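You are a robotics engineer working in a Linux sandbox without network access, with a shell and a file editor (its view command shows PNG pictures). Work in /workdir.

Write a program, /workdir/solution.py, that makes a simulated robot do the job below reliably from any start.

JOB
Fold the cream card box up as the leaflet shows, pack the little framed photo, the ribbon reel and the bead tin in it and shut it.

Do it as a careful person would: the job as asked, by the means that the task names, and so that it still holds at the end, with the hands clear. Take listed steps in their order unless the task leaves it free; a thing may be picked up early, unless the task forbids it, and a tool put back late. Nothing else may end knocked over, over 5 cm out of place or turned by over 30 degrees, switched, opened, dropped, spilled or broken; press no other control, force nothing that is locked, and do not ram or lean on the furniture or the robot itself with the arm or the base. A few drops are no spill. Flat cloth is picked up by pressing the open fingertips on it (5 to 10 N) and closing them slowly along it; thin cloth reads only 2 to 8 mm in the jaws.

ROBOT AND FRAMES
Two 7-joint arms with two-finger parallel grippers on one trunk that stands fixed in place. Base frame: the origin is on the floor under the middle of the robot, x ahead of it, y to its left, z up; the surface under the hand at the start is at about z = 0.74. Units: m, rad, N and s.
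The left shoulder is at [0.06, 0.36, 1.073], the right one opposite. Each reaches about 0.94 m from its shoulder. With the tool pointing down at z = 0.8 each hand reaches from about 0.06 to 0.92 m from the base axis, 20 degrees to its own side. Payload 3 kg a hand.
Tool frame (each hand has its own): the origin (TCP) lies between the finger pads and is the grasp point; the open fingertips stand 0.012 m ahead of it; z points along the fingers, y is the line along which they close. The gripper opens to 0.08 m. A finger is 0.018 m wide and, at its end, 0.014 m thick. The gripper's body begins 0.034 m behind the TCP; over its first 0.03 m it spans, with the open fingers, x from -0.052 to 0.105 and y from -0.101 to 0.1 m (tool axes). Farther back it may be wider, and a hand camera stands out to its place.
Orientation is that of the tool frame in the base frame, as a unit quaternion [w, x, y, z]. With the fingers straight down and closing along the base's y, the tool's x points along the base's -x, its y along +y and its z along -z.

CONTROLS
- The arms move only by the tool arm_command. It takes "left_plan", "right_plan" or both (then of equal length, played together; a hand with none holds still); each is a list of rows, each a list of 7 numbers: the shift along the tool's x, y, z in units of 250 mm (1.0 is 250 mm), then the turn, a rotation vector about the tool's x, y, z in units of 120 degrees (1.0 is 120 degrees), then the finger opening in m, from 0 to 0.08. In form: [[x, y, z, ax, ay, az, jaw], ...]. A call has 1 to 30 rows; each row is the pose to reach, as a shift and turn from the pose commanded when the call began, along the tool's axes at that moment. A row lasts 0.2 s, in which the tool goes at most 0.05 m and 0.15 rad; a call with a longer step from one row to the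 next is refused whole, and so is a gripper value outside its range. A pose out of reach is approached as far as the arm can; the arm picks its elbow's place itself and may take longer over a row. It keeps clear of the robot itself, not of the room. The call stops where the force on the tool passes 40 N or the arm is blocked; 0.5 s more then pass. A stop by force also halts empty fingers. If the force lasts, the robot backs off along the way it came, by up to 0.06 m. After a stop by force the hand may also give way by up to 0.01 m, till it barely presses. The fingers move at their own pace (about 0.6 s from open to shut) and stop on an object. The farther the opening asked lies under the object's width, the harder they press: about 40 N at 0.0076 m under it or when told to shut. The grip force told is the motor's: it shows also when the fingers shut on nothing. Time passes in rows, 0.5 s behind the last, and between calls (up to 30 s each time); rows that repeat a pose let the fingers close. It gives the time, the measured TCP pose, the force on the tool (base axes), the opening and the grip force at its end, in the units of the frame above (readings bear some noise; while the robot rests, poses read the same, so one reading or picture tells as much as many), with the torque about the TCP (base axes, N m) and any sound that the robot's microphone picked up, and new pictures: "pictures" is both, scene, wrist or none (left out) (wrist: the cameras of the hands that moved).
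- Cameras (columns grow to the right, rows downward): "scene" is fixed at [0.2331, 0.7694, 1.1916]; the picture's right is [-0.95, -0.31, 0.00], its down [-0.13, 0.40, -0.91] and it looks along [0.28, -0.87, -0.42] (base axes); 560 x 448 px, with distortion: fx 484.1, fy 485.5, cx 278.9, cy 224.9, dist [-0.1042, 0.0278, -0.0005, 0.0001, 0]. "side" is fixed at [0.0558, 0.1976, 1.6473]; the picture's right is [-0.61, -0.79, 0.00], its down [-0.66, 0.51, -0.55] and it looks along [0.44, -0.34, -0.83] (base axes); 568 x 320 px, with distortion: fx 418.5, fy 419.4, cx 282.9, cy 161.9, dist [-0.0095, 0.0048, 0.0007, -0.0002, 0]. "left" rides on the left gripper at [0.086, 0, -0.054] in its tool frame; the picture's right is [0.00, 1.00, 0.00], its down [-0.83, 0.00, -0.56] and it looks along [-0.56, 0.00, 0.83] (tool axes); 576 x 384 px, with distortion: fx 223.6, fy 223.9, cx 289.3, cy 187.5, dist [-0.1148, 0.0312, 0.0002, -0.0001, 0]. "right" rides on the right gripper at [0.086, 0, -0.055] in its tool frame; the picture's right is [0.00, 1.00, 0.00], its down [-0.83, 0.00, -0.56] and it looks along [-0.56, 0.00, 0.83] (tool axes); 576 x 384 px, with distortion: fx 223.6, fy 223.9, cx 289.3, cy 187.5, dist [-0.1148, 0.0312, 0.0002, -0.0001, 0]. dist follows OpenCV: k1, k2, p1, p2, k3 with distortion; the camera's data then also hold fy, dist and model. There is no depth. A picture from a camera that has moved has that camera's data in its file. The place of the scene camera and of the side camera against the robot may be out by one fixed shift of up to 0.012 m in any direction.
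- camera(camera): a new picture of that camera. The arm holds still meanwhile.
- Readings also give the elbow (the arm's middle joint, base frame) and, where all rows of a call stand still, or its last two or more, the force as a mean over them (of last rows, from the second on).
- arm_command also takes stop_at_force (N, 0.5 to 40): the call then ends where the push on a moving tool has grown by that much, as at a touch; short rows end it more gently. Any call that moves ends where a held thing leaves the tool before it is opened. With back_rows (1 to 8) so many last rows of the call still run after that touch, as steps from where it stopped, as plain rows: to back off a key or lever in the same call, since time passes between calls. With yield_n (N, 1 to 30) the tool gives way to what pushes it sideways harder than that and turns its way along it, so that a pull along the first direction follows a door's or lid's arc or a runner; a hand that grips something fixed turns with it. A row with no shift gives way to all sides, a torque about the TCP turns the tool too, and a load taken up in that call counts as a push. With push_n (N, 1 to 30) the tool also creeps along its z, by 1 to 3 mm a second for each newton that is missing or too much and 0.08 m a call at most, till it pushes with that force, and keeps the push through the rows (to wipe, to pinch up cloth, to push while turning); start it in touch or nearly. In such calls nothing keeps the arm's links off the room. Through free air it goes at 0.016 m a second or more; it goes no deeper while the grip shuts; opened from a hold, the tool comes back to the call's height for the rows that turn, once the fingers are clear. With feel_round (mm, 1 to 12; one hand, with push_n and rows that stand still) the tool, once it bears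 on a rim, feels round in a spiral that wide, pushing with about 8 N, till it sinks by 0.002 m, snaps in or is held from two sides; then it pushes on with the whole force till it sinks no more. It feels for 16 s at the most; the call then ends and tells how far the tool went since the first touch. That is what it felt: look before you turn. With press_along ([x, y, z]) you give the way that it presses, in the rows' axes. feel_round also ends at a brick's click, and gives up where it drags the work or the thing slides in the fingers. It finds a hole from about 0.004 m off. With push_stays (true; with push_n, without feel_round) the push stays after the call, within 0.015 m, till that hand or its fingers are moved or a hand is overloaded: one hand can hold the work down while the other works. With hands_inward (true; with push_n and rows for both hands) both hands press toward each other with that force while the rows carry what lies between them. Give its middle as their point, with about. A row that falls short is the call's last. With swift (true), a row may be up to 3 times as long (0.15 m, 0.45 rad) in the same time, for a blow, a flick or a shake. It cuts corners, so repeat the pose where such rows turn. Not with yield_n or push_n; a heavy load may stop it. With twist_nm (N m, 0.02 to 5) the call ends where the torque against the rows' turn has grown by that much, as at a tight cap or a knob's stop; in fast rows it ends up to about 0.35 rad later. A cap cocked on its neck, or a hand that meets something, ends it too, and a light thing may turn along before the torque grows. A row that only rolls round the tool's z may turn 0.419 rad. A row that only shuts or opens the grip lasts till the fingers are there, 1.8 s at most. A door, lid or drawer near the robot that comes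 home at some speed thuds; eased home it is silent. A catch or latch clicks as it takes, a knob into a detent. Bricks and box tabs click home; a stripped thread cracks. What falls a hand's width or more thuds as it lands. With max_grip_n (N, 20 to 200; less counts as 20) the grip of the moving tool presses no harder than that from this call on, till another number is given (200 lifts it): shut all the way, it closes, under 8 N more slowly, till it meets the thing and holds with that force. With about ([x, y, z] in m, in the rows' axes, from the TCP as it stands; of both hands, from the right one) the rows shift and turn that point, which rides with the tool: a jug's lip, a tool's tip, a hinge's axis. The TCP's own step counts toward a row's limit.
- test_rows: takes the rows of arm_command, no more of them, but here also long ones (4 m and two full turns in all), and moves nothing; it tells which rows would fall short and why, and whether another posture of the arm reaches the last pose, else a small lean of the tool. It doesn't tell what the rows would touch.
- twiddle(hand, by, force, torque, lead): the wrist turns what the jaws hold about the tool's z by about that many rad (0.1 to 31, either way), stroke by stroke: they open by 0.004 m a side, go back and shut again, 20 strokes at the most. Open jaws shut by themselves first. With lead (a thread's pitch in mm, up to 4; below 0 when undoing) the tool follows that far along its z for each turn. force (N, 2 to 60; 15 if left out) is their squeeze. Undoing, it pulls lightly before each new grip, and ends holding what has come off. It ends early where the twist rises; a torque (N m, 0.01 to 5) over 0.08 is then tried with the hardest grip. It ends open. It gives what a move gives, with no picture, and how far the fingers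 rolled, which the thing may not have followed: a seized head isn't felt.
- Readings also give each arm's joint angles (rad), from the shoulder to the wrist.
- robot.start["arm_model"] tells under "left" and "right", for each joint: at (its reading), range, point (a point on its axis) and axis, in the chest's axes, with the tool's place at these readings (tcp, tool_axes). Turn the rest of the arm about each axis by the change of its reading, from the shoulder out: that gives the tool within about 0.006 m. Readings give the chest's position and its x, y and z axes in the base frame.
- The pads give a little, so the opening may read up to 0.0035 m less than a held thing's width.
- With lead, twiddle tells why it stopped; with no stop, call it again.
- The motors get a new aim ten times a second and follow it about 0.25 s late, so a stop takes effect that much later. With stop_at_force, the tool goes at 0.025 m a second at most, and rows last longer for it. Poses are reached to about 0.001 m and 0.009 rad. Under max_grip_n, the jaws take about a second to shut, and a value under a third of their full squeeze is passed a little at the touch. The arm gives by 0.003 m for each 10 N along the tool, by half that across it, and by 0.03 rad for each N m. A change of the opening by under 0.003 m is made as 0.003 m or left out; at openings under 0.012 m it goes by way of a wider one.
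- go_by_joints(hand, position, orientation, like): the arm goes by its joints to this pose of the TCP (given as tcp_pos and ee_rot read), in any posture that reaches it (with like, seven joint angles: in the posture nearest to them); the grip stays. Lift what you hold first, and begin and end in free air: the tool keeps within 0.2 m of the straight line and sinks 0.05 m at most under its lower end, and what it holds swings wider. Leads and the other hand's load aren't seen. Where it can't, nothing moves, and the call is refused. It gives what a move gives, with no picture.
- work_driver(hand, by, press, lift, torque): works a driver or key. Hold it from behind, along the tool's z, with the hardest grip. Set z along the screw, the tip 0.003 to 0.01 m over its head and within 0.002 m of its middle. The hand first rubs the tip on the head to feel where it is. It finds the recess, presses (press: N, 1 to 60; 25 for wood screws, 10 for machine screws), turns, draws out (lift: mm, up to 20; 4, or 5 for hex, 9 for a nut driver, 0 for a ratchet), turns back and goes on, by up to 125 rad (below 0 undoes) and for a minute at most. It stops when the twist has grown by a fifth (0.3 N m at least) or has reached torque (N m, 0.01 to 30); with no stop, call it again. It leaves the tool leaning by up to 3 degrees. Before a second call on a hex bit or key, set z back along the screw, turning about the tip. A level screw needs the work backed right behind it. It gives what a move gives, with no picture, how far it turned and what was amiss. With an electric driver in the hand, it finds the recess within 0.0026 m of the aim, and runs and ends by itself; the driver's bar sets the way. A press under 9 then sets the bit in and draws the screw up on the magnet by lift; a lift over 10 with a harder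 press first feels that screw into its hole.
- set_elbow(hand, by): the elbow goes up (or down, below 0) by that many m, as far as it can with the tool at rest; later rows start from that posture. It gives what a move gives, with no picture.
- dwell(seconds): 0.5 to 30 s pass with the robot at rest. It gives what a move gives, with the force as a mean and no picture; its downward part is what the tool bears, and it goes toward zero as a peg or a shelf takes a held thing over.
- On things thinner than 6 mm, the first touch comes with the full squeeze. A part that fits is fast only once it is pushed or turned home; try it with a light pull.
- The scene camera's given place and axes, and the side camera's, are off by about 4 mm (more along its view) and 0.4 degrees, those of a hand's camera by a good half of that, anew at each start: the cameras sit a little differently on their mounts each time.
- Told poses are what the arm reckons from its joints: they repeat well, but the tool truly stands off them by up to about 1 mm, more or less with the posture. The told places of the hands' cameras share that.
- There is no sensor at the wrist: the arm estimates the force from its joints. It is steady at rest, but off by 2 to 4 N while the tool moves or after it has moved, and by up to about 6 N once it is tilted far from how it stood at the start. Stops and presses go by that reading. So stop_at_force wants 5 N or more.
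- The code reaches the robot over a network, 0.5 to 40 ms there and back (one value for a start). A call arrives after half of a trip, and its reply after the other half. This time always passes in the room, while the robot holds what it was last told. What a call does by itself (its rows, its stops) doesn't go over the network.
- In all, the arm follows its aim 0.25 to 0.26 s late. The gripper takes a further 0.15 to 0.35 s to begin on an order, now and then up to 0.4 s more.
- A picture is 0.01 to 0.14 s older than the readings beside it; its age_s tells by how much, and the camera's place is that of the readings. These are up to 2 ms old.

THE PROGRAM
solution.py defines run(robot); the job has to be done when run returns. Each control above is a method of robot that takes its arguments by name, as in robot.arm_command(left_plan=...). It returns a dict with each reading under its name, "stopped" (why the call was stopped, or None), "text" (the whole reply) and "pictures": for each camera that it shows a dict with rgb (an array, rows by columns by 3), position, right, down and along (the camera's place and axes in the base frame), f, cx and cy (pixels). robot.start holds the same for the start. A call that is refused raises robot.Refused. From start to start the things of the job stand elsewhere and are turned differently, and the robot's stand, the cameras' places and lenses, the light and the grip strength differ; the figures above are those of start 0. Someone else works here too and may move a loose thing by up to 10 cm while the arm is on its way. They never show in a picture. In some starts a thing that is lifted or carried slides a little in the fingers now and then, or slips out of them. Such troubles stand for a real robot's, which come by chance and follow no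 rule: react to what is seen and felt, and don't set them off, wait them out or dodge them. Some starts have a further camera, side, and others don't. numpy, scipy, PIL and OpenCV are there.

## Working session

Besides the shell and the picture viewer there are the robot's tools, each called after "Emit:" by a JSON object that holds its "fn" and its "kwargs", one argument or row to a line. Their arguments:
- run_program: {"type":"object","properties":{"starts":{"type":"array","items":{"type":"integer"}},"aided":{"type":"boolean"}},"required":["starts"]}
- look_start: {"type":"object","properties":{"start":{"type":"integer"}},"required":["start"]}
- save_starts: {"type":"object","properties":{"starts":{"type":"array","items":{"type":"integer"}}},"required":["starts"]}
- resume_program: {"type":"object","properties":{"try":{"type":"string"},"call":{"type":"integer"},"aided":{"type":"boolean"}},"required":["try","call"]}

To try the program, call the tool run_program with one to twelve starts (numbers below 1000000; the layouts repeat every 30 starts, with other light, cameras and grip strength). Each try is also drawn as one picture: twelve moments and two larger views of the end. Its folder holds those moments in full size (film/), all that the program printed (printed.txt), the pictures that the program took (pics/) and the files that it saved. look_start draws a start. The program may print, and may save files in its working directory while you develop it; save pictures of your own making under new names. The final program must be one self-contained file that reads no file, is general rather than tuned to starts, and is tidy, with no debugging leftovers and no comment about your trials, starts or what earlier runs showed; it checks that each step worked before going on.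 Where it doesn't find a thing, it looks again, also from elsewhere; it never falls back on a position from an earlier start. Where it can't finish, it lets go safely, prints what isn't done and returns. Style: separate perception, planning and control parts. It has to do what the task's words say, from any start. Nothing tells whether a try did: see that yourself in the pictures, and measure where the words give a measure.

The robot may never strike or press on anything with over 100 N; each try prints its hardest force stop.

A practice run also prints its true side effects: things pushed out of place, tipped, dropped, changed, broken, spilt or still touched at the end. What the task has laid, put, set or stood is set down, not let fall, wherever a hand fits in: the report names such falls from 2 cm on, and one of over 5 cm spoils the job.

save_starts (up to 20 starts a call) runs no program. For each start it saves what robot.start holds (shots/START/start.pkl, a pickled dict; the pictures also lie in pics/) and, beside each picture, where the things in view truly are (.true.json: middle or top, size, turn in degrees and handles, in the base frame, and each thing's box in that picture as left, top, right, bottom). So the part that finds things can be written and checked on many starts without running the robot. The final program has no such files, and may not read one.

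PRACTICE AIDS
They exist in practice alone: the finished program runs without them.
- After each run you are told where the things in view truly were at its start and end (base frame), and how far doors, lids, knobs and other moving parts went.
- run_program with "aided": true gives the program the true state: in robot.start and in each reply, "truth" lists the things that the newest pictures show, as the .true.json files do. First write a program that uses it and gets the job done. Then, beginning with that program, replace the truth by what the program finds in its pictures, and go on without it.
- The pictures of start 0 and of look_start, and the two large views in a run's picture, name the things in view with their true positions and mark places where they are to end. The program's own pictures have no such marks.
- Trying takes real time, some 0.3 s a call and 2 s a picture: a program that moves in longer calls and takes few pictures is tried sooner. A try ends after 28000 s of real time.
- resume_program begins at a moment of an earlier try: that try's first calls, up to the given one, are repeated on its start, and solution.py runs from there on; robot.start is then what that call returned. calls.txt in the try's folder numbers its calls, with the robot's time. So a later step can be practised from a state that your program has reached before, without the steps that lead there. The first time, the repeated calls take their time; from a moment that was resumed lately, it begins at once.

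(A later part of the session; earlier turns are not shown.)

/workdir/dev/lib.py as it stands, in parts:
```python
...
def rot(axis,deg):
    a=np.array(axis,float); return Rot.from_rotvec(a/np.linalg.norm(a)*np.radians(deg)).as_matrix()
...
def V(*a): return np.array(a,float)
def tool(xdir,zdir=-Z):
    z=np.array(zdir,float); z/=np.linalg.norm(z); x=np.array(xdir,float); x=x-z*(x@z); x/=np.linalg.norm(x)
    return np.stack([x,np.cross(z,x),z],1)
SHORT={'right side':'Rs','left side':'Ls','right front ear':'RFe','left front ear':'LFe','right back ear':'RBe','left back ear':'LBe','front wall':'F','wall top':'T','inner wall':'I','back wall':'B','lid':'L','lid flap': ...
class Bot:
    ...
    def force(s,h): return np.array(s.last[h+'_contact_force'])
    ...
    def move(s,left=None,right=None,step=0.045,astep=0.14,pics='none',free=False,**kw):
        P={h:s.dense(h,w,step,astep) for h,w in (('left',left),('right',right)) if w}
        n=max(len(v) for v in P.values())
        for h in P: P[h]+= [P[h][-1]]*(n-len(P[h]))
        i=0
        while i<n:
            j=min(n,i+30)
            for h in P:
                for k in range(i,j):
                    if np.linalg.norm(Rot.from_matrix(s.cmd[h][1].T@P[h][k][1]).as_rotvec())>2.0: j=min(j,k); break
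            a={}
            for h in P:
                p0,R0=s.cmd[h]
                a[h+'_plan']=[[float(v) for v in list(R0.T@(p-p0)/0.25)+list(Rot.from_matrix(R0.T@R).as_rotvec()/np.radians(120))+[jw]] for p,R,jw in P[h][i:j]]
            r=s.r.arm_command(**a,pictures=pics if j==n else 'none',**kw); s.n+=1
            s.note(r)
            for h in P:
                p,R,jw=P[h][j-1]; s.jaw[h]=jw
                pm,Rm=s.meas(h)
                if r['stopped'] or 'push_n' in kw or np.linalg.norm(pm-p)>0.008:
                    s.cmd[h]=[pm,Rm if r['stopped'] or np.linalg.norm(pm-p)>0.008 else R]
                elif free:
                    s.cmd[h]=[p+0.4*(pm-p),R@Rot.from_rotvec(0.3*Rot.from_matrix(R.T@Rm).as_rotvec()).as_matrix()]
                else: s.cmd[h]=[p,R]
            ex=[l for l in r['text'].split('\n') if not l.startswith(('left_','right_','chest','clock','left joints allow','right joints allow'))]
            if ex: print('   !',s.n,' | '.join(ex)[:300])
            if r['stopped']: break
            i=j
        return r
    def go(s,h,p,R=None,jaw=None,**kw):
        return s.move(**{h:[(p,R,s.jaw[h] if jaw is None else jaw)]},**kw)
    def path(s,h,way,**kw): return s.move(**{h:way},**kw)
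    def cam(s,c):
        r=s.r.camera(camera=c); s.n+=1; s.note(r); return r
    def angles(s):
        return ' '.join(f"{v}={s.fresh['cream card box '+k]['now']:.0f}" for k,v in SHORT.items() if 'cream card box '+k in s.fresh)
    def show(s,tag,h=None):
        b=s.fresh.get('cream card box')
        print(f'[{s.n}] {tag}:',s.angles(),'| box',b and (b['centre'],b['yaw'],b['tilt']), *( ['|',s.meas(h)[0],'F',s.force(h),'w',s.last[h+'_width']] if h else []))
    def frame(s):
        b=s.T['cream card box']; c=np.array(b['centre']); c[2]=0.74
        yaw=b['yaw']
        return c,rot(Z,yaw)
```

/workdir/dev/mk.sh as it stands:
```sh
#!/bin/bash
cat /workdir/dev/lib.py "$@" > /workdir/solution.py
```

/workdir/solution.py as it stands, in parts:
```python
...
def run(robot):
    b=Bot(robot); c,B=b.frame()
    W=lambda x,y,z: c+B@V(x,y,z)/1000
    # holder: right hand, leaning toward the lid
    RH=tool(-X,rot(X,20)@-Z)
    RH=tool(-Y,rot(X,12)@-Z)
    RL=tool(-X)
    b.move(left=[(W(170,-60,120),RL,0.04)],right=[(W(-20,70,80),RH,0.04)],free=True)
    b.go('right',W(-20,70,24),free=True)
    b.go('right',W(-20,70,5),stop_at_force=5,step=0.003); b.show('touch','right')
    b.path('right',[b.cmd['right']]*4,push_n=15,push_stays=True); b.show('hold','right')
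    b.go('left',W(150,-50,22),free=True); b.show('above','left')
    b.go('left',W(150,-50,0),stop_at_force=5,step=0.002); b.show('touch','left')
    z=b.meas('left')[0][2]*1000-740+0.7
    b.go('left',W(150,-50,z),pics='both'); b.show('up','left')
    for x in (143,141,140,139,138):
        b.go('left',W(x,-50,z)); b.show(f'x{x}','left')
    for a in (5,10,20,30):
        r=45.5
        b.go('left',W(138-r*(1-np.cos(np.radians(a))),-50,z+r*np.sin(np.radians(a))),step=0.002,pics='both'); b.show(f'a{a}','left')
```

View /workdir/out/m1.png

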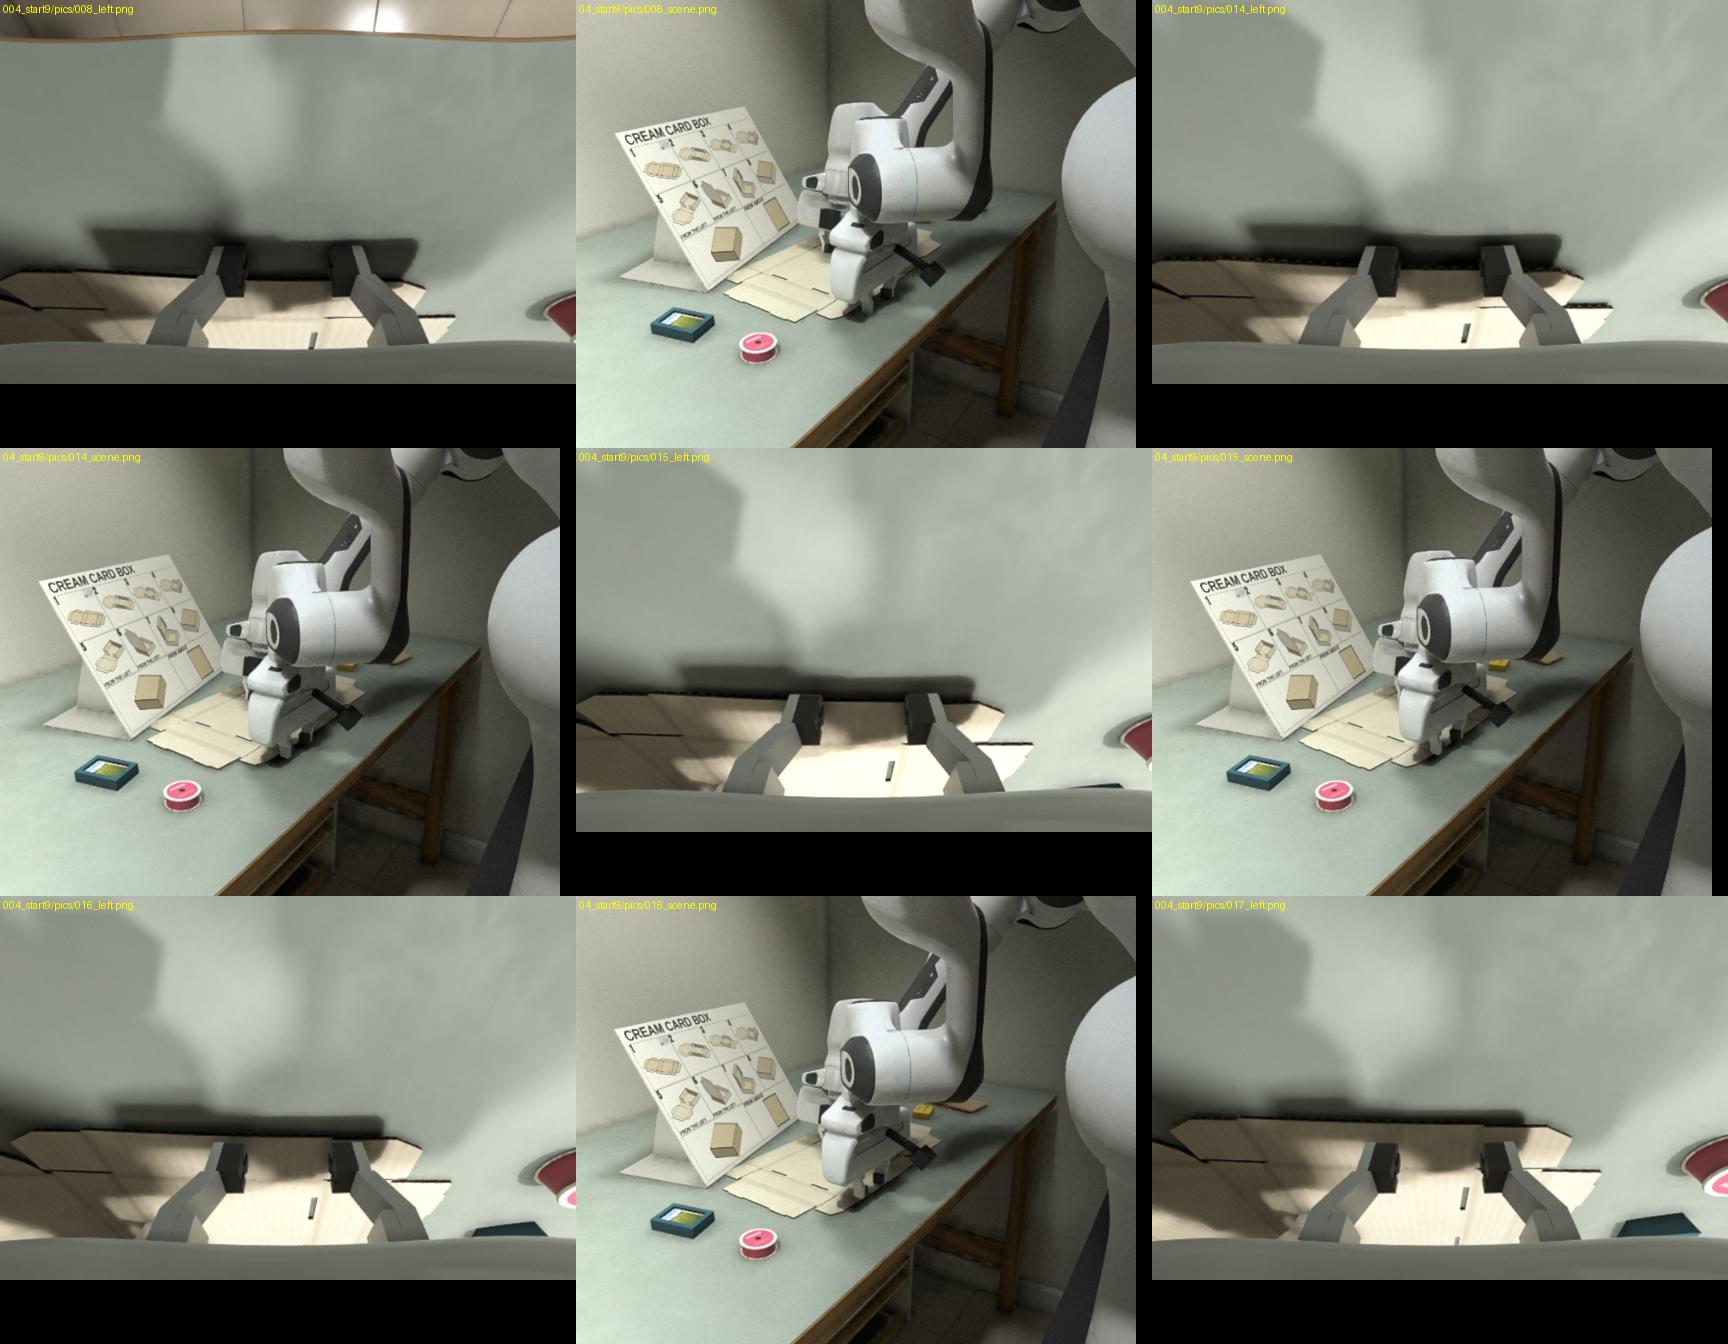

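```bash
cd /workdir; cat > dev/e1.py <<'EOF'

def run(robot):
    b=Bot(robot); c,B=b.frame()
    W=lambda x,y,z: c+B@V(x,y,z)/1000
    RH=tool(-Y,rot(X,12)@-Z)
    RL=tool(-X)
    b.move(left=[(W(170,-60,120),RL,0.04)],right=[(W(0,70,80),RH,0.04)],free=True)
    b.go('right',W(0,70,22),free=True)
    b.go('right',W(0,70,5),stop_at_force=5,step=0.003); b.show('touch','right')
    b.path('right',[b.cmd['right']]*5,push_n=28,push_stays=True); b.show('hold','right')
    y=-40
    b.go('left',W(150,y,18),free=True); b.show('above','left')
    b.go('left',W(150,y,0),stop_at_force=5,step=0.002); b.show('touch','left')
    z=b.cmd['left'][0][2]*1000-740+0.2
    b.go('left',W(150,y,z)); b.show('up','left')
    b.go('left',W(130,y,z),stop_at_force=10,step=0.001); b.show('edge','left')
    x=(B.T@(b.cmd['left'][0]-c))[0]*1000
    print(x,z)
    r=45.5
    x-=2.0
    b.go('left',W(x,y,z)); b.show('press','left')
    arc=lambda a:(W(x-r*(1-np.cos(np.radians(a))),y,z+r*np.sin(np.radians(a))),RL)
    b.path('left',[arc(a) for a in (3,6,9,12,15,18,21)],pics='wrist'); b.show('arc','left')
    b.path('left',[arc(a) for a in (24,27,30,33,36)],pics='wrist'); b.show('arc','left')
    b.path('left',[arc(a) for a in (40,45,50)],pics='wrist'); b.show('arc','left')
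    b.go('left',W(160,y,z+35),pics='wrist'); b.show('off','left')
    robot.dwell(seconds=5); b.cam('scene'); b.show('later')
EOF
dev/mk.sh dev/e1.py
```

```text
(no output)
```

Emit:
{"fn": "run_program", "kwargs": {
  "starts": [9],
  "aided": true
}}

```text
start 9: the program ran to its end; ended at 23 s after 15 calls; force stops 1, the hardest at 40 N; side effects: gb box is still touched; picture: runs/005_start9/film.png
truly, at the start (base frame, m): cream card box middle [0.62, 0.025, 0.741], turned 179.0 degrees; little framed photo middle [0.667, 0.307, 0.748], turned -74.0 degrees; cream card box inside top [0.62, 0.023, 0.743], turned 179.0 degrees; ribbon reel middle [0.53, 0.287, 0.749], turned -102.0 degrees; bead tin middle [0.608, -0.348, 0.749], turned -75.0 degrees; cream card box lid middle [0.616, -0.169, 0.741], turned to 0.0 degrees (shut 90.0, open 0.0); cream card box lid flap middle [0.614, -0.258, 0.741], turned to 0.0 degrees (shut 90.0, open 0.0); cream card box right lid wing middle [0.516, -0.169, 0.741], turned to 0.0 degrees (shut 90.0, open 0.0); cream card box right front ear middle [0.513, 0.129, 0.741], turned to -0.0 degrees (shut 90.0, open 0.0); cream card box inner wall middle [0.623, 0.175, 0.741], turned to 0.0 degrees (shut 90.0, open 0.0); cream card box wall top middle [0.622, 0.15, 0.741], turned to -0.0 degrees (shut 90.0, open 0.0); cream card box left lid wing middle [0.715, -0.174, 0.741], turned to 0.0 degrees (shut 90.0, open 0.0); cream card box back wall middle [0.618, -0.075, 0.741], turned to -0.0 degrees (shut 90.0, open 0.0); cream card box front wall middle [0.622, 0.124, 0.741], turned to -0.0 degrees (shut 90.0, open 0.0); cream card box right back ear middle [0.509, -0.072, 0.741], turned to 0.0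 degrees (shut 90.0, open 0.0); cream card box left back ear middle [0.727, -0.076, 0.741], turned to 0.0 degrees (shut 90.0, open 0.0)
truly, at the end (base frame, m): cream card box middle [0.621, 0.026, 0.741], turned 179.0 degrees; little framed photo middle [0.667, 0.307, 0.748], turned -74.0 degrees; cream card box inside top [0.621, 0.024, 0.743], turned 179.0 degrees; ribbon reel middle [0.53, 0.287, 0.749], turned -102.0 degrees; bead tin middle [0.608, -0.348, 0.749], turned -75.0 degrees; cream card box back wall middle [0.619, -0.073, 0.741], turned to 0.0 degrees (shut 90.0, open 0.0); cream card box right side middle [0.512, 0.028, 0.742], turned to 0.1 degrees (shut 90.0, open 0.0); cream card box right front ear middle [0.514, 0.13, 0.742], turned to -0.0 degrees (shut 90.0, open 0.0); cream card box left back ear middle [0.728, -0.075, 0.742], turned to 0.1 degrees (shut 90.0, open 0.0); cream card box right back ear middle [0.511, -0.071, 0.742], turned to 0.1 degrees (shut 90.0, open 0.0); cream card box lid middle [0.618, -0.167, 0.742], turned to -0.0 degrees (shut 90.0, open 0.0); cream card box left side middle [0.73, 0.024, 0.742], turned to 0.1 degrees (shut 90.0, open 0.0); cream card box left lid wing middle [0.717, -0.172, 0.742], turned to -0.0 degrees (shut 90.0, open 0.0); cream card box right lid wing middle [0.519, -0.168, 0.742], turned to 0.0 degrees (shut 90.0, open 0.0); cream card box front wall middle [0.623, 0.125, 0.742], turned to 0.0 degrees (shut 90.0, open 0.0); cream card box wall top middle [0.623, 0.151, 0.742], turned to -0.0 degrees (shut 90.0, open 0.0)
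truly, parts that move: cream card box lid turns from 90 (shut) to 0 (open) degrees: 0 at the start, -0.1 to 0 on the way, -0 at the end; cream card box lid flap turns from 90 (shut) to 0 (open) degrees: 0 at the start, 0 to 0 on the way, 0 at the end; cream card box right lid wing turns from 90 (shut) to 0 (open) degrees: 0 at the start, 0 to 0 on the way, 0 at the end; cream card box right front ear turns from 90 (shut) to 0 (open) degrees: -0 at the start, -0 to -0 on the way, -0 at the end; cream card box inner wall turns from 90 (shut) to 0 (open) degrees: 0 at the start, 0 to 0 on the way, 0 at the end; cream card box wall top turns from 90 (shut) to 0 (open) degrees: -0 at the start, -0 to -0 on the way, -0 at the end; cream card box left lid wing turns from 90 (shut) to 0 (open) degrees: 0 at the start, 0 to 0 on the way, -0 at the end; cream card box back wall turns from 90 (shut) to 0 (open) degrees: -0 at the start, -0 to 0.1 on the way, 0 at the end
3] touch: Rs=0 Ls=0 RFe=-0 RBe=0 LBe=0 F=-0 T=-0 B=0 L=-0 Rw=-0 Lw=0 | box ([0.62, 0.025, 0.741], 179.0, 0) | [ 0.6191 -0.0453  0.757 ] F [ 1.  -1.1  1. ] w 0.04
[4] hold: Rs=0 Ls=0 RFe=-0 RBe=0 LBe=0 F=-0 T=-0 B=0 L=-0 Rw=-0 Lw=0 | box ([0.621, 0.025, 0.741], 179.0, 0) | [ 0.6197 -0.0444  0.7563] F [-6.5 -8.5 26.4] w 0.04
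[5] above: Rs=0 Ls=0 RFe=-0 RBe=0 LBe=0 F=-0 T=-0 B=0 L=-0 Rw=-0 Lw=0 | box ([0.621, 0.026, 0.741], 179.0, 0) | [0.4707 0.0671 0.7588] F [-0.4 -1.6 -0.4] w 0.04
   ! 6 stopped in row 6 (left hand): the force on the tool changed by as much as was asked; the commanded pose now lies on the row's line, as far along as the tool got
[6] touch: Rs=0 Ls=0 RFe=-0 RBe=0 LBe=0 F=-0 T=-0 B=0 L=-0 Rw=-0 Lw=-0 | box ([0.621, 0.026, 0.741], 179.0, 0) | [0.4704 0.0676 0.7524] F [0.6 0.  0. ] w 0.04
[7] up: Rs=0 Ls=0 RFe=-0 RBe=0 LBe=0 F=-0 T=-0 B=0 L=-0 Rw=-0 Lw=-0 | box ([0.621, 0.026, 0.741], 179.0, 0) | [0.4705 0.0675 0.7526] F [0.6 0.1 0. ] w 0.04
   ! 8 stops so far: 1, the hardest at 40 N | stopped in row 4 (left hand): the force on the tool passed its limit at 40 N (the readings are from after the stop); the commanded pose is now the measured one
[8] edge: Rs=0 Ls=0 RFe=-0 RBe=0 LBe=0 F=0 T=-0 B=0 L=-0 Rw=-0 Lw=-0 | box ([0.621, 0.026, 0.741], 179.0, 0) | [0.4725 0.0678 0.7522] F [ 0.6 -0.6 -0.8] w 0.04
148.2244980310835 12.599999999999977
   ! 9 stops so far: 1, the hardest at 40 N
[9] press: Rs=0 Ls=0 RFe=-0 RBe=0 LBe=0 F=0 T=-0 B=0 L=-0 Rw=-0 Lw=-0 | box ([0.621, 0.026, 0.741], 179.0, 0) | [0.4749 0.0673 0.7525] F [ 1.   0.6 -1.1] w 0.04
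   ! 10 stops so far: 1, the hardest at 40 N
[10] arc: Rs=0 Ls=0 RFe=-0 RBe=0 LBe=0 F=0 T=-0 B=0 L=-0 Rw=0 Lw=-0 | box ([0.621, 0.026, 0.741], 179.0, 0) | [0.4782 0.0673 0.7694] F [ 0.1 -0.8 -0.7] w 0.04
   ! 11 stops so far: 1, the hardest at 40 N
[11] arc: Rs=0 Ls=0 RFe=-0 RBe=0 LBe=0 F=0 T=-0 B=0 L=-0 Rw=0 Lw=0 | box ([0.621, 0.026, 0.741], 179.0, 0) | [0.4835 0.0666 0.7795] F [-0.1 -1.6 -1. ] w 0.04
   ! 12 stops so far: 1, the hardest at 40 N
[12] arc: Rs=0 Ls=0 RFe=-0 RBe=0 LBe=0 F=0 T=-0 B=0 L=-0 Rw=0 Lw=0 | box ([0.621, 0.026, 0.741], 179.0, 0) | [0.4909 0.0672 0.7875] F [-0.8 -1.   0.2] w 0.04
   ! 13 stops so far: 1, the hardest at 40 N
[13] off: Rs=0 Ls=0 RFe=-0 RBe=0 LBe=0 F=0 T=-0 B=0 L=-0 Rw=0 Lw=0 | box ([0.621, 0.026, 0.741], 179.0, 0) | [0.4609 0.0678 0.7879] F [ 0.5 -0.5 -0.2] w 0.04
[14] later: Rs=0 Ls=0 RFe=-0 RBe=0 LBe=0 F=0 T=-0 B=0 L=-0 Rw=0 Lw=-0 | box ([0.621, 0.026, 0.741], 179.0, 0)
```

```bash
cd /workdir; python3 - <<'EOF'
import re
s=open('dev/lib.py').read()
s=s.replace("'left joints allow','right joints allow'))]","'left joints allow','right joints allow','stops so far'))]")
s=s.replace("""print('   !',s.n,' | '.join(ex)[:300])""","""print('   !',s.n,' | '.join(ex).replace('the force on the tool changed by as much as was asked; the commanded pose now lies on the row\\'s line, as far along as the tool got','touch')[:220])""")
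s=s.replace("""return ' '.join(f"{v}={s.fresh['cream card box '+k]['now']:.0f}" for k,v in SHORT.items() if 'cream card box '+k in s.fresh)""","""return ' '.join(f"{v}={s.fresh['cream card box '+k]['now']:.0f}" for k,v in SHORT.items() if 'cream card box '+k in s.fresh and abs(s.fresh['cream card box '+k]['now'])>0.5)""")
open('dev/lib.py','w').write(s)
s=open('dev/e1.py').read()
s=s.replace("-740+0.2","-740+0.7")
open('dev/e1.py','w').write(s)
EOF
dev/mk.sh dev/e1.py
```

```text
(no output)
```

Emit:
{"fn": "run_program", "kwargs": {
  "starts": [9],
  "aided": true
}}

```text
start 9: the program ran to its end; ended at 25 s after 15 calls; force stops 0; side effects: gb box is still touched; picture: runs/006_start9/film.png
truly, at the start (base frame, m): cream card box middle [0.62, 0.025, 0.741], turned 179.0 degrees; little framed photo middle [0.667, 0.307, 0.748], turned -74.0 degrees; cream card box inside top [0.62, 0.023, 0.743], turned 179.0 degrees; ribbon reel middle [0.53, 0.287, 0.749], turned -102.0 degrees; bead tin middle [0.608, -0.348, 0.749], turned -75.0 degrees; cream card box lid middle [0.616, -0.169, 0.741], turned to 0.0 degrees (shut 90.0, open 0.0); cream card box lid flap middle [0.614, -0.258, 0.741], turned to 0.0 degrees (shut 90.0, open 0.0); cream card box right lid wing middle [0.516, -0.169, 0.741], turned to 0.0 degrees (shut 90.0, open 0.0); cream card box right front ear middle [0.513, 0.129, 0.741], turned to -0.0 degrees (shut 90.0, open 0.0); cream card box inner wall middle [0.623, 0.175, 0.741], turned to 0.0 degrees (shut 90.0, open 0.0); cream card box wall top middle [0.622, 0.15, 0.741], turned to -0.0 degrees (shut 90.0, open 0.0); cream card box left lid wing middle [0.715, -0.174, 0.741], turned to 0.0 degrees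 (shut 90.0, open 0.0); cream card box back wall middle [0.618, -0.075, 0.741], turned to -0.0 degrees (shut 90.0, open 0.0); cream card box front wall middle [0.622, 0.124, 0.741], turned to -0.0 degrees (shut 90.0, open 0.0); cream card box right back ear middle [0.509, -0.072, 0.741], turned to 0.0 degrees (shut 90.0, open 0.0); cream card box left back ear middle [0.727, -0.076, 0.741], turned to 0.0 degrees (shut 90.0, open 0.0)
truly, at the end (base frame, m): cream card box middle [0.622, 0.027, 0.741], turned 179.0 degrees; little framed photo middle [0.667, 0.307, 0.748], turned -74.0 degrees; cream card box inside top [0.622, 0.025, 0.743], turned 179.0 degrees; ribbon reel middle [0.53, 0.287, 0.749], turned -102.0 degrees; bead tin middle [0.608, -0.348, 0.749], turned -75.0 degrees; cream card box back wall middle [0.62, -0.073, 0.742], turned to 0.4 degrees (shut 90.0, open 0.0); cream card box right side middle [0.513, 0.029, 0.742], turned to 1.6 degrees (shut 90.0, open 0.0); cream card box right front ear middle [0.515, 0.131, 0.742], turned to -0.0 degrees (shut 90.0, open 0.0); cream card box left back ear middle [0.729, -0.074, 0.742], turned to 0.4 degrees (shut 90.0, open 0.0); cream card box right back ear middle [0.511, -0.07, 0.742], turned to 0.4 degrees (shut 90.0, open 0.0); cream card box lid middle [0.618, -0.167, 0.742], turned to -0.2 degrees (shut 90.0, open 0.0); cream card box left side middle [0.731, 0.024, 0.742], turned to 0.1 degrees (shut 90.0, open 0.0); cream card box left lid wing middle [0.717, -0.171, 0.742], turned to 0.0 degrees (shut 90.0, open 0.0); cream card box right lid wing middle [0.519, -0.167, 0.742], turned to -0.0 degrees (shut 90.0, open 0.0); cream card box front wall middle [0.624, 0.126, 0.742], turned to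 -0.0 degrees (shut 90.0, open 0.0); cream card box wall top middle [0.625, 0.152, 0.742], turned to -0.0 degrees (shut 90.0, open 0.0)
truly, parts that move: cream card box lid turns from 90 (shut) to 0 (open) degrees: 0 at the start, -0.2 to 0 on the way, -0.2 at the end; cream card box lid flap turns from 90 (shut) to 0 (open) degrees: 0 at the start, 0 to 0 on the way, 0 at the end; cream card box right lid wing turns from 90 (shut) to 0 (open) degrees: 0 at the start, 0 to 0 on the way, -0 at the end; cream card box right front ear turns from 90 (shut) to 0 (open) degrees: -0 at the start, -0 to -0 on the way, -0 at the end; cream card box inner wall turns from 90 (shut) to 0 (open) degrees: 0 at the start, 0 to 0 on the way, 0 at the end; cream card box wall top turns from 90 (shut) to 0 (open) degrees: -0 at the start, -0 to -0 on the way, -0 at the end; cream card box left lid wing turns from 90 (shut) to 0 (open) degrees: 0 at the start, 0 to 0 on the way, 0 at the end; cream card box back wall turns from 90 (shut) to 0 (open) degrees: -0 at the start, -0 to 0.4 on the way, 0.4 at the end
   ! 3 stopped in row 4 (right hand): touch
[3] touch:  | box ([0.62, 0.025, 0.741], 179.0, 0) | [ 0.6191 -0.0453  0.757 ] F [ 1.  -1.1  1. ] w 0.04
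[4] hold:  | box ([0.621, 0.025, 0.741], 179.0, 0) | [ 0.6199 -0.0444  0.7563] F [-6.9 -8.9 27.9] w 0.0398
[5] above:  | box ([0.621, 0.026, 0.741], 179.0, 0) | [0.4705 0.0673 0.7585] F [-0.6 -1.6 -0.1] w 0.04
   ! 6 stopped in row 5 (left hand): touch
[6] touch:  | box ([0.621, 0.026, 0.741], 179.0, 0) | [0.4701 0.0679 0.7526] F [-0.1 -1.2 -1.3] w 0.04
[7] up:  | box ([0.621, 0.026, 0.741], 179.0, 0) | [0.4712 0.0676 0.7529] F [-0.4 -1.3 -1. ] w 0.04
   ! 8 stopped in row 15 (left hand): touch
[8] edge:  | box ([0.621, 0.026, 0.741], 179.0, 0) | [0.481  0.0669 0.7529] F [-1.6 -2.1 -0.6] w 0.04
139.7100854564606 13.300000000000022
[9] press:  | box ([0.622, 0.026, 0.741], 179.0, 0) | [0.4814 0.067  0.7529] F [-7.  -2.6  0.2] w 0.04
[10] arc: Rs=2 | box ([0.622, 0.026, 0.741], 179.0, 0) | [0.4864 0.0676 0.7696] F [ 0.  -1.6  1.3] w 0.04
[11] arc: Rs=2 | box ([0.622, 0.027, 0.741], 179.0, 0) | [0.4921 0.0671 0.7806] F [-0.3 -1.7 -0.4] w 0.04
   ! 12 left hand out of reach, approached as far as the arm can: row 2 (row 2: the arm would meet the other arm; short by 0.005 m and 0.0 rad)
[12] arc: Rs=2 | box ([0.622, 0.027, 0.741], 179.0, 0) | [0.493  0.0672 0.7819] F [ 0.3 -1.3 -0.2] w 0.04
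[13] off: Rs=2 | box ([0.622, 0.027, 0.741], 179.0, 0) | [0.4611 0.0679 0.7882] F [-0.2 -1.6 -0.2] w 0.04
[14] later: Rs=2 | box ([0.622, 0.027, 0.741], 179.0, 0)
```

```bash
cd /workdir; sed -i "s/\['now'\]:.0f}/['now']:.1f}/" dev/lib.py; cat > dev/e1.py <<'EOF'

def run(robot):
    b=Bot(robot); c,B=b.frame()
    W=lambda x,y,z: c+B@V(x,y,z)/1000
    RH=tool(-Y,rot(X,12)@-Z)
    RL=tool(-X)
    b.move(left=[(W(170,-60,120),RL,0.04)],right=[(W(-20,50,80),RH,0.04)],free=True)
    b.go('right',W(-20,50,22),free=True)
    b.go('right',W(-20,50,5),stop_at_force=5,step=0.003)
    b.path('right',[b.cmd['right']]*5,push_n=28,push_stays=True); b.show('hold','right')
    y=10
    b.go('left',W(148,y,18),free=True)
    b.go('left',W(148,y,0),stop_at_force=5,step=0.002); b.show('touch','left')
    z=b.cmd['left'][0][2]*1000-740+0.6
    b.go('left',W(148,y,z))
    b.go('left',W(130,y,z),stop_at_force=10,step=0.001); b.show('edge','left')
    x=(B.T@(b.cmd['left'][0]-c))[0]*1000
    r=45.5
    x-=4.5
    b.go('left',W(x,y,z)); b.show('press','left')
    arc=lambda a:(W(x-r*(1-np.cos(np.radians(a))),y,z+r*np.sin(np.radians(a))),RL)
    for a in (2,4,6,8,10,12,15,18,21,25,30):
        b.path('left',[arc(a)]); b.show(f'arc{a}','left')
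    b.go('left',W(160,y,z+25),pics='wrist'); b.show('off','left')
    robot.dwell(seconds=5); b.cam('scene'); b.show('later')
EOF
dev/mk.sh dev/e1.py
```

```text
(no output)
```

Emit:
{"fn": "run_program", "kwargs": {
  "starts": [9],
  "aided": true
}}

```text
start 9: the program ran to its end; ended at 26 s after 24 calls; force stops 0; side effects: gb box is still touched; picture: runs/007_start9/film.png
truly, at the start (base frame, m): cream card box middle [0.62, 0.025, 0.741], turned 179.0 degrees; little framed photo middle [0.667, 0.307, 0.748], turned -74.0 degrees; cream card box inside top [0.62, 0.023, 0.743], turned 179.0 degrees; ribbon reel middle [0.53, 0.287, 0.749], turned -102.0 degrees; bead tin middle [0.608, -0.348, 0.749], turned -75.0 degrees; cream card box lid middle [0.616, -0.169, 0.741], turned to 0.0 degrees (shut 90.0, open 0.0); cream card box lid flap middle [0.614, -0.258, 0.741], turned to 0.0 degrees (shut 90.0, open 0.0); cream card box right lid wing middle [0.516, -0.169, 0.741], turned to 0.0 degrees (shut 90.0, open 0.0); cream card box right front ear middle [0.513, 0.129, 0.741], turned to -0.0 degrees (shut 90.0, open 0.0); cream card box inner wall middle [0.623, 0.175, 0.741], turned to 0.0 degrees (shut 90.0, open 0.0); cream card box wall top middle [0.622, 0.15, 0.741], turned to -0.0 degrees (shut 90.0, open 0.0); cream card box left lid wing middle [0.715, -0.174, 0.741], turned to 0.0 degrees (shut 90.0, open 0.0); cream card box back wall middle [0.618, -0.075, 0.741], turned to -0.0 degrees (shut 90.0, open 0.0); cream card box front wall middle [0.622, 0.124, 0.741], turned to -0.0 degrees (shut 90.0, open 0.0); cream card box right back ear middle [0.509, -0.072, 0.741], turned to 0.0 degrees (shut 90.0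, open 0.0); cream card box left back ear middle [0.727, -0.076, 0.741], turned to 0.0 degrees (shut 90.0, open 0.0)
truly, at the end (base frame, m): cream card box middle [0.622, 0.027, 0.741], turned 179.0 degrees; little framed photo middle [0.667, 0.307, 0.748], turned -74.0 degrees; cream card box inside top [0.622, 0.025, 0.743], turned 179.0 degrees; ribbon reel middle [0.53, 0.287, 0.749], turned -102.0 degrees; bead tin middle [0.608, -0.348, 0.749], turned -75.0 degrees; cream card box back wall middle [0.62, -0.073, 0.741], turned to 0.2 degrees (shut 90.0, open 0.0); cream card box right side middle [0.513, 0.029, 0.742], turned to 0.1 degrees (shut 90.0, open 0.0); cream card box left back ear middle [0.729, -0.074, 0.742], turned to 0.1 degrees (shut 90.0, open 0.0); cream card box left side middle [0.731, 0.024, 0.742], turned to 0.1 degrees (shut 90.0, open 0.0); cream card box right front ear middle [0.515, 0.13, 0.742], turned to -0.0 degrees (shut 90.0, open 0.0); cream card box right back ear middle [0.511, -0.07, 0.742], turned to 0.1 degrees (shut 90.0, open 0.0); cream card box lid middle [0.618, -0.167, 0.742], turned to -0.1 degrees (shut 90.0, open 0.0); cream card box front wall middle [0.624, 0.126, 0.742], turned to -0.0 degrees (shut 90.0, open 0.0); cream card box left lid wing middle [0.717, -0.172, 0.742], turned to -0.0 degrees (shut 90.0, open 0.0); cream card box left front ear middle [0.733, 0.126, 0.742], turned to 0.3 degrees (shut 90.0, open 0.0); cream card box wall top middle [0.624, 0.152, 0.742], turned to -0.0 degrees (shut 90.0, open 0.0)
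truly, parts that move: cream card box lid turns from 90 (shut) to 0 (open) degrees: 0 at the start, -0.1 to 0 on the way, -0.1 at the end; cream card box lid flap turns from 90 (shut) to 0 (open) degrees: 0 at the start, 0 to 0 on the way, 0 at the end; cream card box right lid wing turns from 90 (shut) to 0 (open) degrees: 0 at the start, 0 to 0 on the way, 0 at the end; cream card box right front ear turns from 90 (shut) to 0 (open) degrees: -0 at the start, -0 to -0 on the way, -0 at the end; cream card box inner wall turns from 90 (shut) to 0 (open) degrees: 0 at the start, 0 to 0 on the way, 0 at the end; cream card box wall top turns from 90 (shut) to 0 (open) degrees: -0 at the start, -0 to -0 on the way, -0 at the end; cream card box left lid wing turns from 90 (shut) to 0 (open) degrees: 0 at the start, 0 to 0 on the way, -0 at the end; cream card box back wall turns from 90 (shut) to 0 (open) degrees: -0 at the start, -0 to 0.2 on the way, 0.2 at the end
ch, approached as far as the arm can: row 1 (row 1: the arm would meet the other arm; short by 0.023 m and 0.0 rad)
[13] arc6:  | box ([0.621, 0.026, 0.741], 179.0, 0) | [0.4651 0.0393 0.7895] F [-0.5 -1.3 -1.3] w 0.04
   ! 14 left hand out of reach, approached as far as the arm can: row 1 (row 1: the arm would meet the other arm; short by 0.023 m and 0.0 rad)
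[14] arc8:  | box ([0.621, 0.026, 0.741], 179.0, 0) | [0.4651 0.0393 0.7895] F [-0.5 -1.4 -1.3] w 0.04
   ! 15 left hand out of reach, approached as far as the arm can: row 1 (row 1: the arm would meet the other arm; short by 0.024 m and 0.0 rad)
[15] arc10:  | box ([0.622, 0.026, 0.741], 179.0, 0) | [0.4651 0.0393 0.7895] F [-0.4 -1.6 -1.3] w 0.04
   ! 16 left hand out of reach, approached as far as the arm can: row 1 (row 1: the arm would meet the other arm; short by 0.024 m and 0.0 rad)
[16] arc12:  | box ([0.622, 0.026, 0.741], 179.0, 0) | [0.4651 0.0393 0.7895] F [-0.5 -1.5 -1.3] w 0.04
   ! 17 left hand out of reach, approached as far as the arm can: row 1 (row 1: the arm would meet the other arm; short by 0.026 m and 0.0 rad)
[17] arc15:  | box ([0.622, 0.026, 0.741], 179.0, 0) | [0.4651 0.0392 0.7896] F [-0.5 -1.4 -1.1] w 0.04
   ! 18 left hand out of reach, approached as far as the arm can: row 1 (row 1: the arm would meet the other arm; short by 0.027 m and 0.0 rad)
[18] arc18:  | box ([0.622, 0.026, 0.741], 179.0, 0) | [0.4651 0.0393 0.7895] F [-0.5 -1.4 -1.1] w 0.04
   ! 19 left hand out of reach, approached as far as the arm can: row 1 (row 1: the arm would meet the other arm; short by 0.028 m and 0.0 rad)
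[19] arc21:  | box ([0.622, 0.026, 0.741], 179.0, 0) | [0.4651 0.0392 0.7896] F [-0.6 -1.4 -1.2] w 0.04
   ! 20 left hand out of reach, approached as far as the arm can: row 1 (row 1: the arm would meet the other arm; short by 0.03 m and 0.0 rad)
[20] arc25:  | box ([0.622, 0.026, 0.741], 179.0, 0) | [0.4651 0.0393 0.7895] F [-0.5 -1.4 -1. ] w 0.04
   ! 21 left hand out of reach, approached as far as the arm can: row 1 (row 1: the arm would meet the other arm; short by 0.034 m and 0.0 rad)
[21] arc30:  | box ([0.622, 0.026, 0.741], 179.0, 0) | [0.4651 0.0393 0.7895] F [-0.4 -1.4 -1.3] w 0.04
   ! 22 left hand out of reach, approached as far as the arm can: row 1 (row 1: the arm would meet the other arm; short by 0.034 m and 0.0 rad)
[22] off:  | box ([0.622, 0.026, 0.741], 179.0, 0) | [0.4651 0.0392 0.7895] F [-0.4 -1.4 -1.3] w 0.04
[23] later:  | box ([0.622, 0.027, 0.741], 179.0, 0)
```

```bash
cd /workdir; sed -i "s/y=10$/y=-35/; s/rot(X,12)/rot(X,18)/; s/W(-20,50,/W(-20,62,/g; s/W(-20,62,22)/W(-20,62,24)/" dev/e1.py; dev/mk.sh dev/e1.py
```

```text
(no output)
```

Emit:
{"fn": "run_program", "kwargs": {
  "starts": [9],
  "aided": true
}}

```text
start 9: the program ran to its end; ended at 29 s after 23 calls; force stops 0; side effects: gb box is still touched; picture: runs/008_start9/film.png
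truly, at the start (base frame, m): cream card box middle [0.62, 0.025, 0.741], turned 179.0 degrees; little framed photo middle [0.667, 0.307, 0.748], turned -74.0 degrees; cream card box inside top [0.62, 0.023, 0.743], turned 179.0 degrees; ribbon reel middle [0.53, 0.287, 0.749], turned -102.0 degrees; bead tin middle [0.608, -0.348, 0.749], turned -75.0 degrees; cream card box lid middle [0.616, -0.169, 0.741], turned to 0.0 degrees (shut 90.0, open 0.0); cream card box lid flap middle [0.614, -0.258, 0.741], turned to 0.0 degrees (shut 90.0, open 0.0); cream card box right lid wing middle [0.516, -0.169, 0.741], turned to 0.0 degrees (shut 90.0, open 0.0); cream card box right front ear middle [0.513, 0.129, 0.741], turned to -0.0 degrees (shut 90.0, open 0.0); cream card box inner wall middle [0.623, 0.175, 0.741], turned to 0.0 degrees (shut 90.0, open 0.0); cream card box wall top middle [0.622, 0.15, 0.741], turned to -0.0 degrees (shut 90.0, open 0.0); cream card box left lid wing middle [0.715, -0.174, 0.741], turned to 0.0 degrees (shut 90.0, open 0.0); cream card box back wall middle [0.618, -0.075, 0.741], turned to -0.0 degrees (shut 90.0, open 0.0); cream card box front wall middle [0.622, 0.124, 0.741], turned to -0.0 degrees (shut 90.0, open 0.0); cream card box right back ear middle [0.509, -0.072, 0.741], turned to 0.0 degrees (shut 90.0, open 0.0); cream card box left back ear middle [0.727, -0.076, 0.741], turned to 0.0 degrees (shut 90.0, open 0.0)
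truly, at the end (base frame, m): cream card box middle [0.624, 0.028, 0.741], turned 179.0 degrees; little framed photo middle [0.667, 0.307, 0.748], turned -74.0 degrees; cream card box inside top [0.623, 0.026, 0.743], turned 179.0 degrees; ribbon reel middle [0.53, 0.287, 0.749], turned -102.0 degrees; bead tin middle [0.608, -0.348, 0.749], turned -75.0 degrees; cream card box back wall middle [0.621, -0.071, 0.741], turned to 0.2 degrees (shut 90.0, open 0.0); cream card box right side middle [0.514, 0.03, 0.742], turned to 1.0 degrees (shut 90.0, open 0.0); cream card box right front ear middle [0.517, 0.132, 0.742], turned to -0.0 degrees (shut 90.0, open 0.0); cream card box left back ear middle [0.73, -0.073, 0.742], turned to 0.2 degrees (shut 90.0, open 0.0); cream card box left side middle [0.733, 0.025, 0.742], turned to 0.2 degrees (shut 90.0, open 0.0); cream card box lid middle [0.619, -0.165, 0.742], turned to -0.2 degrees (shut 90.0, open 0.0); cream card box right back ear middle [0.512, -0.068, 0.742], turned to 0.2 degrees (shut 90.0, open 0.0); cream card box left lid wing middle [0.718, -0.17, 0.742], turned to 0.0 degrees (shut 90.0, open 0.0); cream card box front wall middle [0.626, 0.127, 0.742], turned to -0.0 degrees (shut 90.0, open 0.0); cream card box right lid wing middle [0.52, -0.166, 0.742], turned to -0.0 degrees (shut 90.0, open 0.0); cream card box left front ear middle [0.735, 0.127, 0.742], turned to 0.5 degrees (shut 90.0, open 0.0)
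truly, parts that move: cream card box lid turns from 90 (shut) to 0 (open) degrees: 0 at the start, -0.2 to 0 on the way, -0.2 at the end; cream card box lid flap turns from 90 (shut) to 0 (open) degrees: 0 at the start, 0 to 0 on the way, 0 at the end; cream card box right lid wing turns from 90 (shut) to 0 (open) degrees: 0 at the start, 0 to 0 on the way, -0 at the end; cream card box right front ear turns from 90 (shut) to 0 (open) degrees: -0 at the start, -0 to -0 on the way, -0 at the end; cream card box inner wall turns from 90 (shut) to 0 (open) degrees: 0 at the start, 0 to 0 on the way, -0 at the end; cream card box wall top turns from 90 (shut) to 0 (open) degrees: -0 at the start, -0 to -0 on the way, -0 at the end; cream card box left lid wing turns from 90 (shut) to 0 (open) degrees: 0 at the start, 0 to 0 on the way, 0 at the end; cream card box back wall turns from 90 (shut) to 0 (open) degrees: -0 at the start, -0 to 0.2 on the way, 0.2 at the end
   ! 3 stopped in row 4 (right hand): touch
[4] hold:  | box ([0.621, 0.026, 0.741], 179.0, 0) | [ 0.64   -0.0364  0.757 ] F [-7.5 -9.3 25.4] w 0.04
   ! 6 stopped in row 6 (left hand): touch
[6] touch:  | box ([0.621, 0.026, 0.741], 179.0, 0) | [0.4717 0.0623 0.7526] F [ 0.1 -0.5 -1.2] w 0.04
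   ! 8 stopped in row 14 (left hand): touch
[8] edge:  | box ([0.622, 0.027, 0.741], 179.0, 0) | [0.4819 0.0629 0.7527] F [-1.5 -1.3 -1.4] w 0.04
[9] press:  | box ([0.622, 0.027, 0.741], 179.0, 0) | [0.4823 0.0626 0.7528] F [-8.8  3.8  1.6] w 0.0394
[10] arc2: Rs=1.1 | box ([0.623, 0.027, 0.741], 179.0, 0) | [0.4827 0.0625 0.7537] F [-8.3  1.5 -0.4] w 0.0398
[11] arc4: Rs=2.2 | box ([0.623, 0.027, 0.741], 179.0, 0) | [0.4828 0.0625 0.7547] F [-7.1  1.1 -1.3] w 0.0398
[12] arc6: Rs=4.1 | box ([0.623, 0.027, 0.741], 179.0, 0) | [0.483  0.0628 0.756 ] F [-7.5  0.6 -1.6] w 0.0398
[13] arc8: Rs=5.7 | box ([0.623, 0.028, 0.741], 179.0, 0) | [0.4836 0.0631 0.7573] F [-6.4  1.5 -1.9] w 0.0398
[14] arc10: Rs=1.0 | box ([0.623, 0.028, 0.741], 179.0, 0) | [0.487  0.0619 0.7612] F [-0.1 -1.6 -2.1] w 0.04
[15] arc12: Rs=1.0 | box ([0.623, 0.028, 0.741], 179.0, 0) | [0.487  0.0626 0.7632] F [ 0.3 -0.9 -1.6] w 0.04
[16] arc15: Rs=1.0 | box ([0.623, 0.028, 0.741], 179.0, 0) | [0.4883 0.0619 0.7657] F [-0.1 -0.4 -0.3] w 0.04
[17] arc18: Rs=1.0 | box ([0.624, 0.028, 0.741], 179.0, 0) | [0.4883 0.0627 0.7678] F [ 0.5 -0.6 -1.1] w 0.04
[18] arc21: Rs=1.0 | box ([0.624, 0.028, 0.741], 179.0, 0) | [0.4892 0.0623 0.7695] F [-0.9 -0.9 -0.9] w 0.04
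[19] arc25: Rs=1.0 | box ([0.624, 0.028, 0.741], 179.0, 0) | [0.4899 0.0619 0.7729] F [-0.4 -1.4 -1.5] w 0.04
[20] arc30: Rs=1.0 | box ([0.624, 0.028, 0.741], 179.0, 0) | [0.4922 0.0624 0.7764] F [ 0.1 -1.5 -2.3] w 0.04
[21] off: Rs=1.0 | box ([0.624, 0.028, 0.741], 179.0, 0) | [0.4601 0.063  0.7781] F [ 0.3 -1.1  0.2] w 0.04
[22] later: Rs=1.0 | box ([0.624, 0.028, 0.741], 179.0, 0)
```

```bash
cd /workdir; cat > dev/e1.py <<'EOF'

def run(robot):
    b=Bot(robot); c,B=b.frame()
    W=lambda x,y,z: c+B@V(x,y,z)/1000
    RH=tool(-Y,rot(X,22)@-Z)
    RL=tool(-X)
    b.move(left=[(W(170,-60,120),RL,0.04)],right=[(W(-20,66,80),RH,0.04)],free=True)
    b.go('right',W(-20,66,25),free=True)
    b.go('right',W(-20,66,5),stop_at_force=5,step=0.003)
    b.path('right',[b.cmd['right']]*5,push_n=25,push_stays=True,press_along=list(RH.T@-Z)); b.show('hold','right')
    def attempt(tag,R,jaw,pt,y,dz=0.5,d=3.0):
        # pt: contact point in tool frame (mm)
        c,B=b.frame(); W=lambda x,y,z: c+B@V(x,y,z)/1000
        off=R@V(*pt)/1000
        b.go('left',W(141,y,40)-off,R,jaw,free=True)
        b.go('left',W(138,y,7)-off,R,jaw,free=True)
        b.go('left',W(138,y,-8)-off,stop_at_force=5,step=0.002)
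        z=(b.cmd['left'][0]+off)[2]*1000-740; z0=z; z+=dz
        b.go('left',W(138,y,z)-off)
        b.go('left',W(120,y,z)-off,stop_at_force=6,step=0.001)
        x=(B.T@(b.cmd['left'][0]+off-c))[0]*1000; x0=x
        x-=d; r=45.5
        arc=lambda a:(W(x-r*(1-np.cos(np.radians(a))),y,z+r*np.sin(np.radians(a)))-off,R)
        o=[]
        for aa in ((0,0,3,6),(9,12),(15,18),(21,24)):
            b.path('left',[arc(a) for a in aa]); o.append((b.fresh.get('cream card box right side',{}).get('now'),float(b.force('left')[0])))
        b.go('left',W(150,y,z+35)-off)
        print(tag,'z0 %.1f x0 %.1f'%(z0,x0),o,'rest',b.fresh.get('cream card box right side',{}).get('now'))
    attempt('side in10',tool(-X,rot(Y,10)@-Z),0.04,(-8.7,0,12),-35)
    attempt('side 0',tool(-X),0.04,(-8.7,0,12),-35,dz=0.3)
    attempt('outer',tool(Y),0.0,(0,13,12),-50)
    attempt('pad 3',tool(Y,rot(Y,-3)@-Z),0.08,(0,-40,12),-70)
EOF
sed -i "s/if ex: print/if ex and not (r['stopped'] and 'changed by as much' in r['text'] and len(ex)==1): print/" dev/lib.py; dev/mk.sh dev/e1.py
```

```text
(no output)
```

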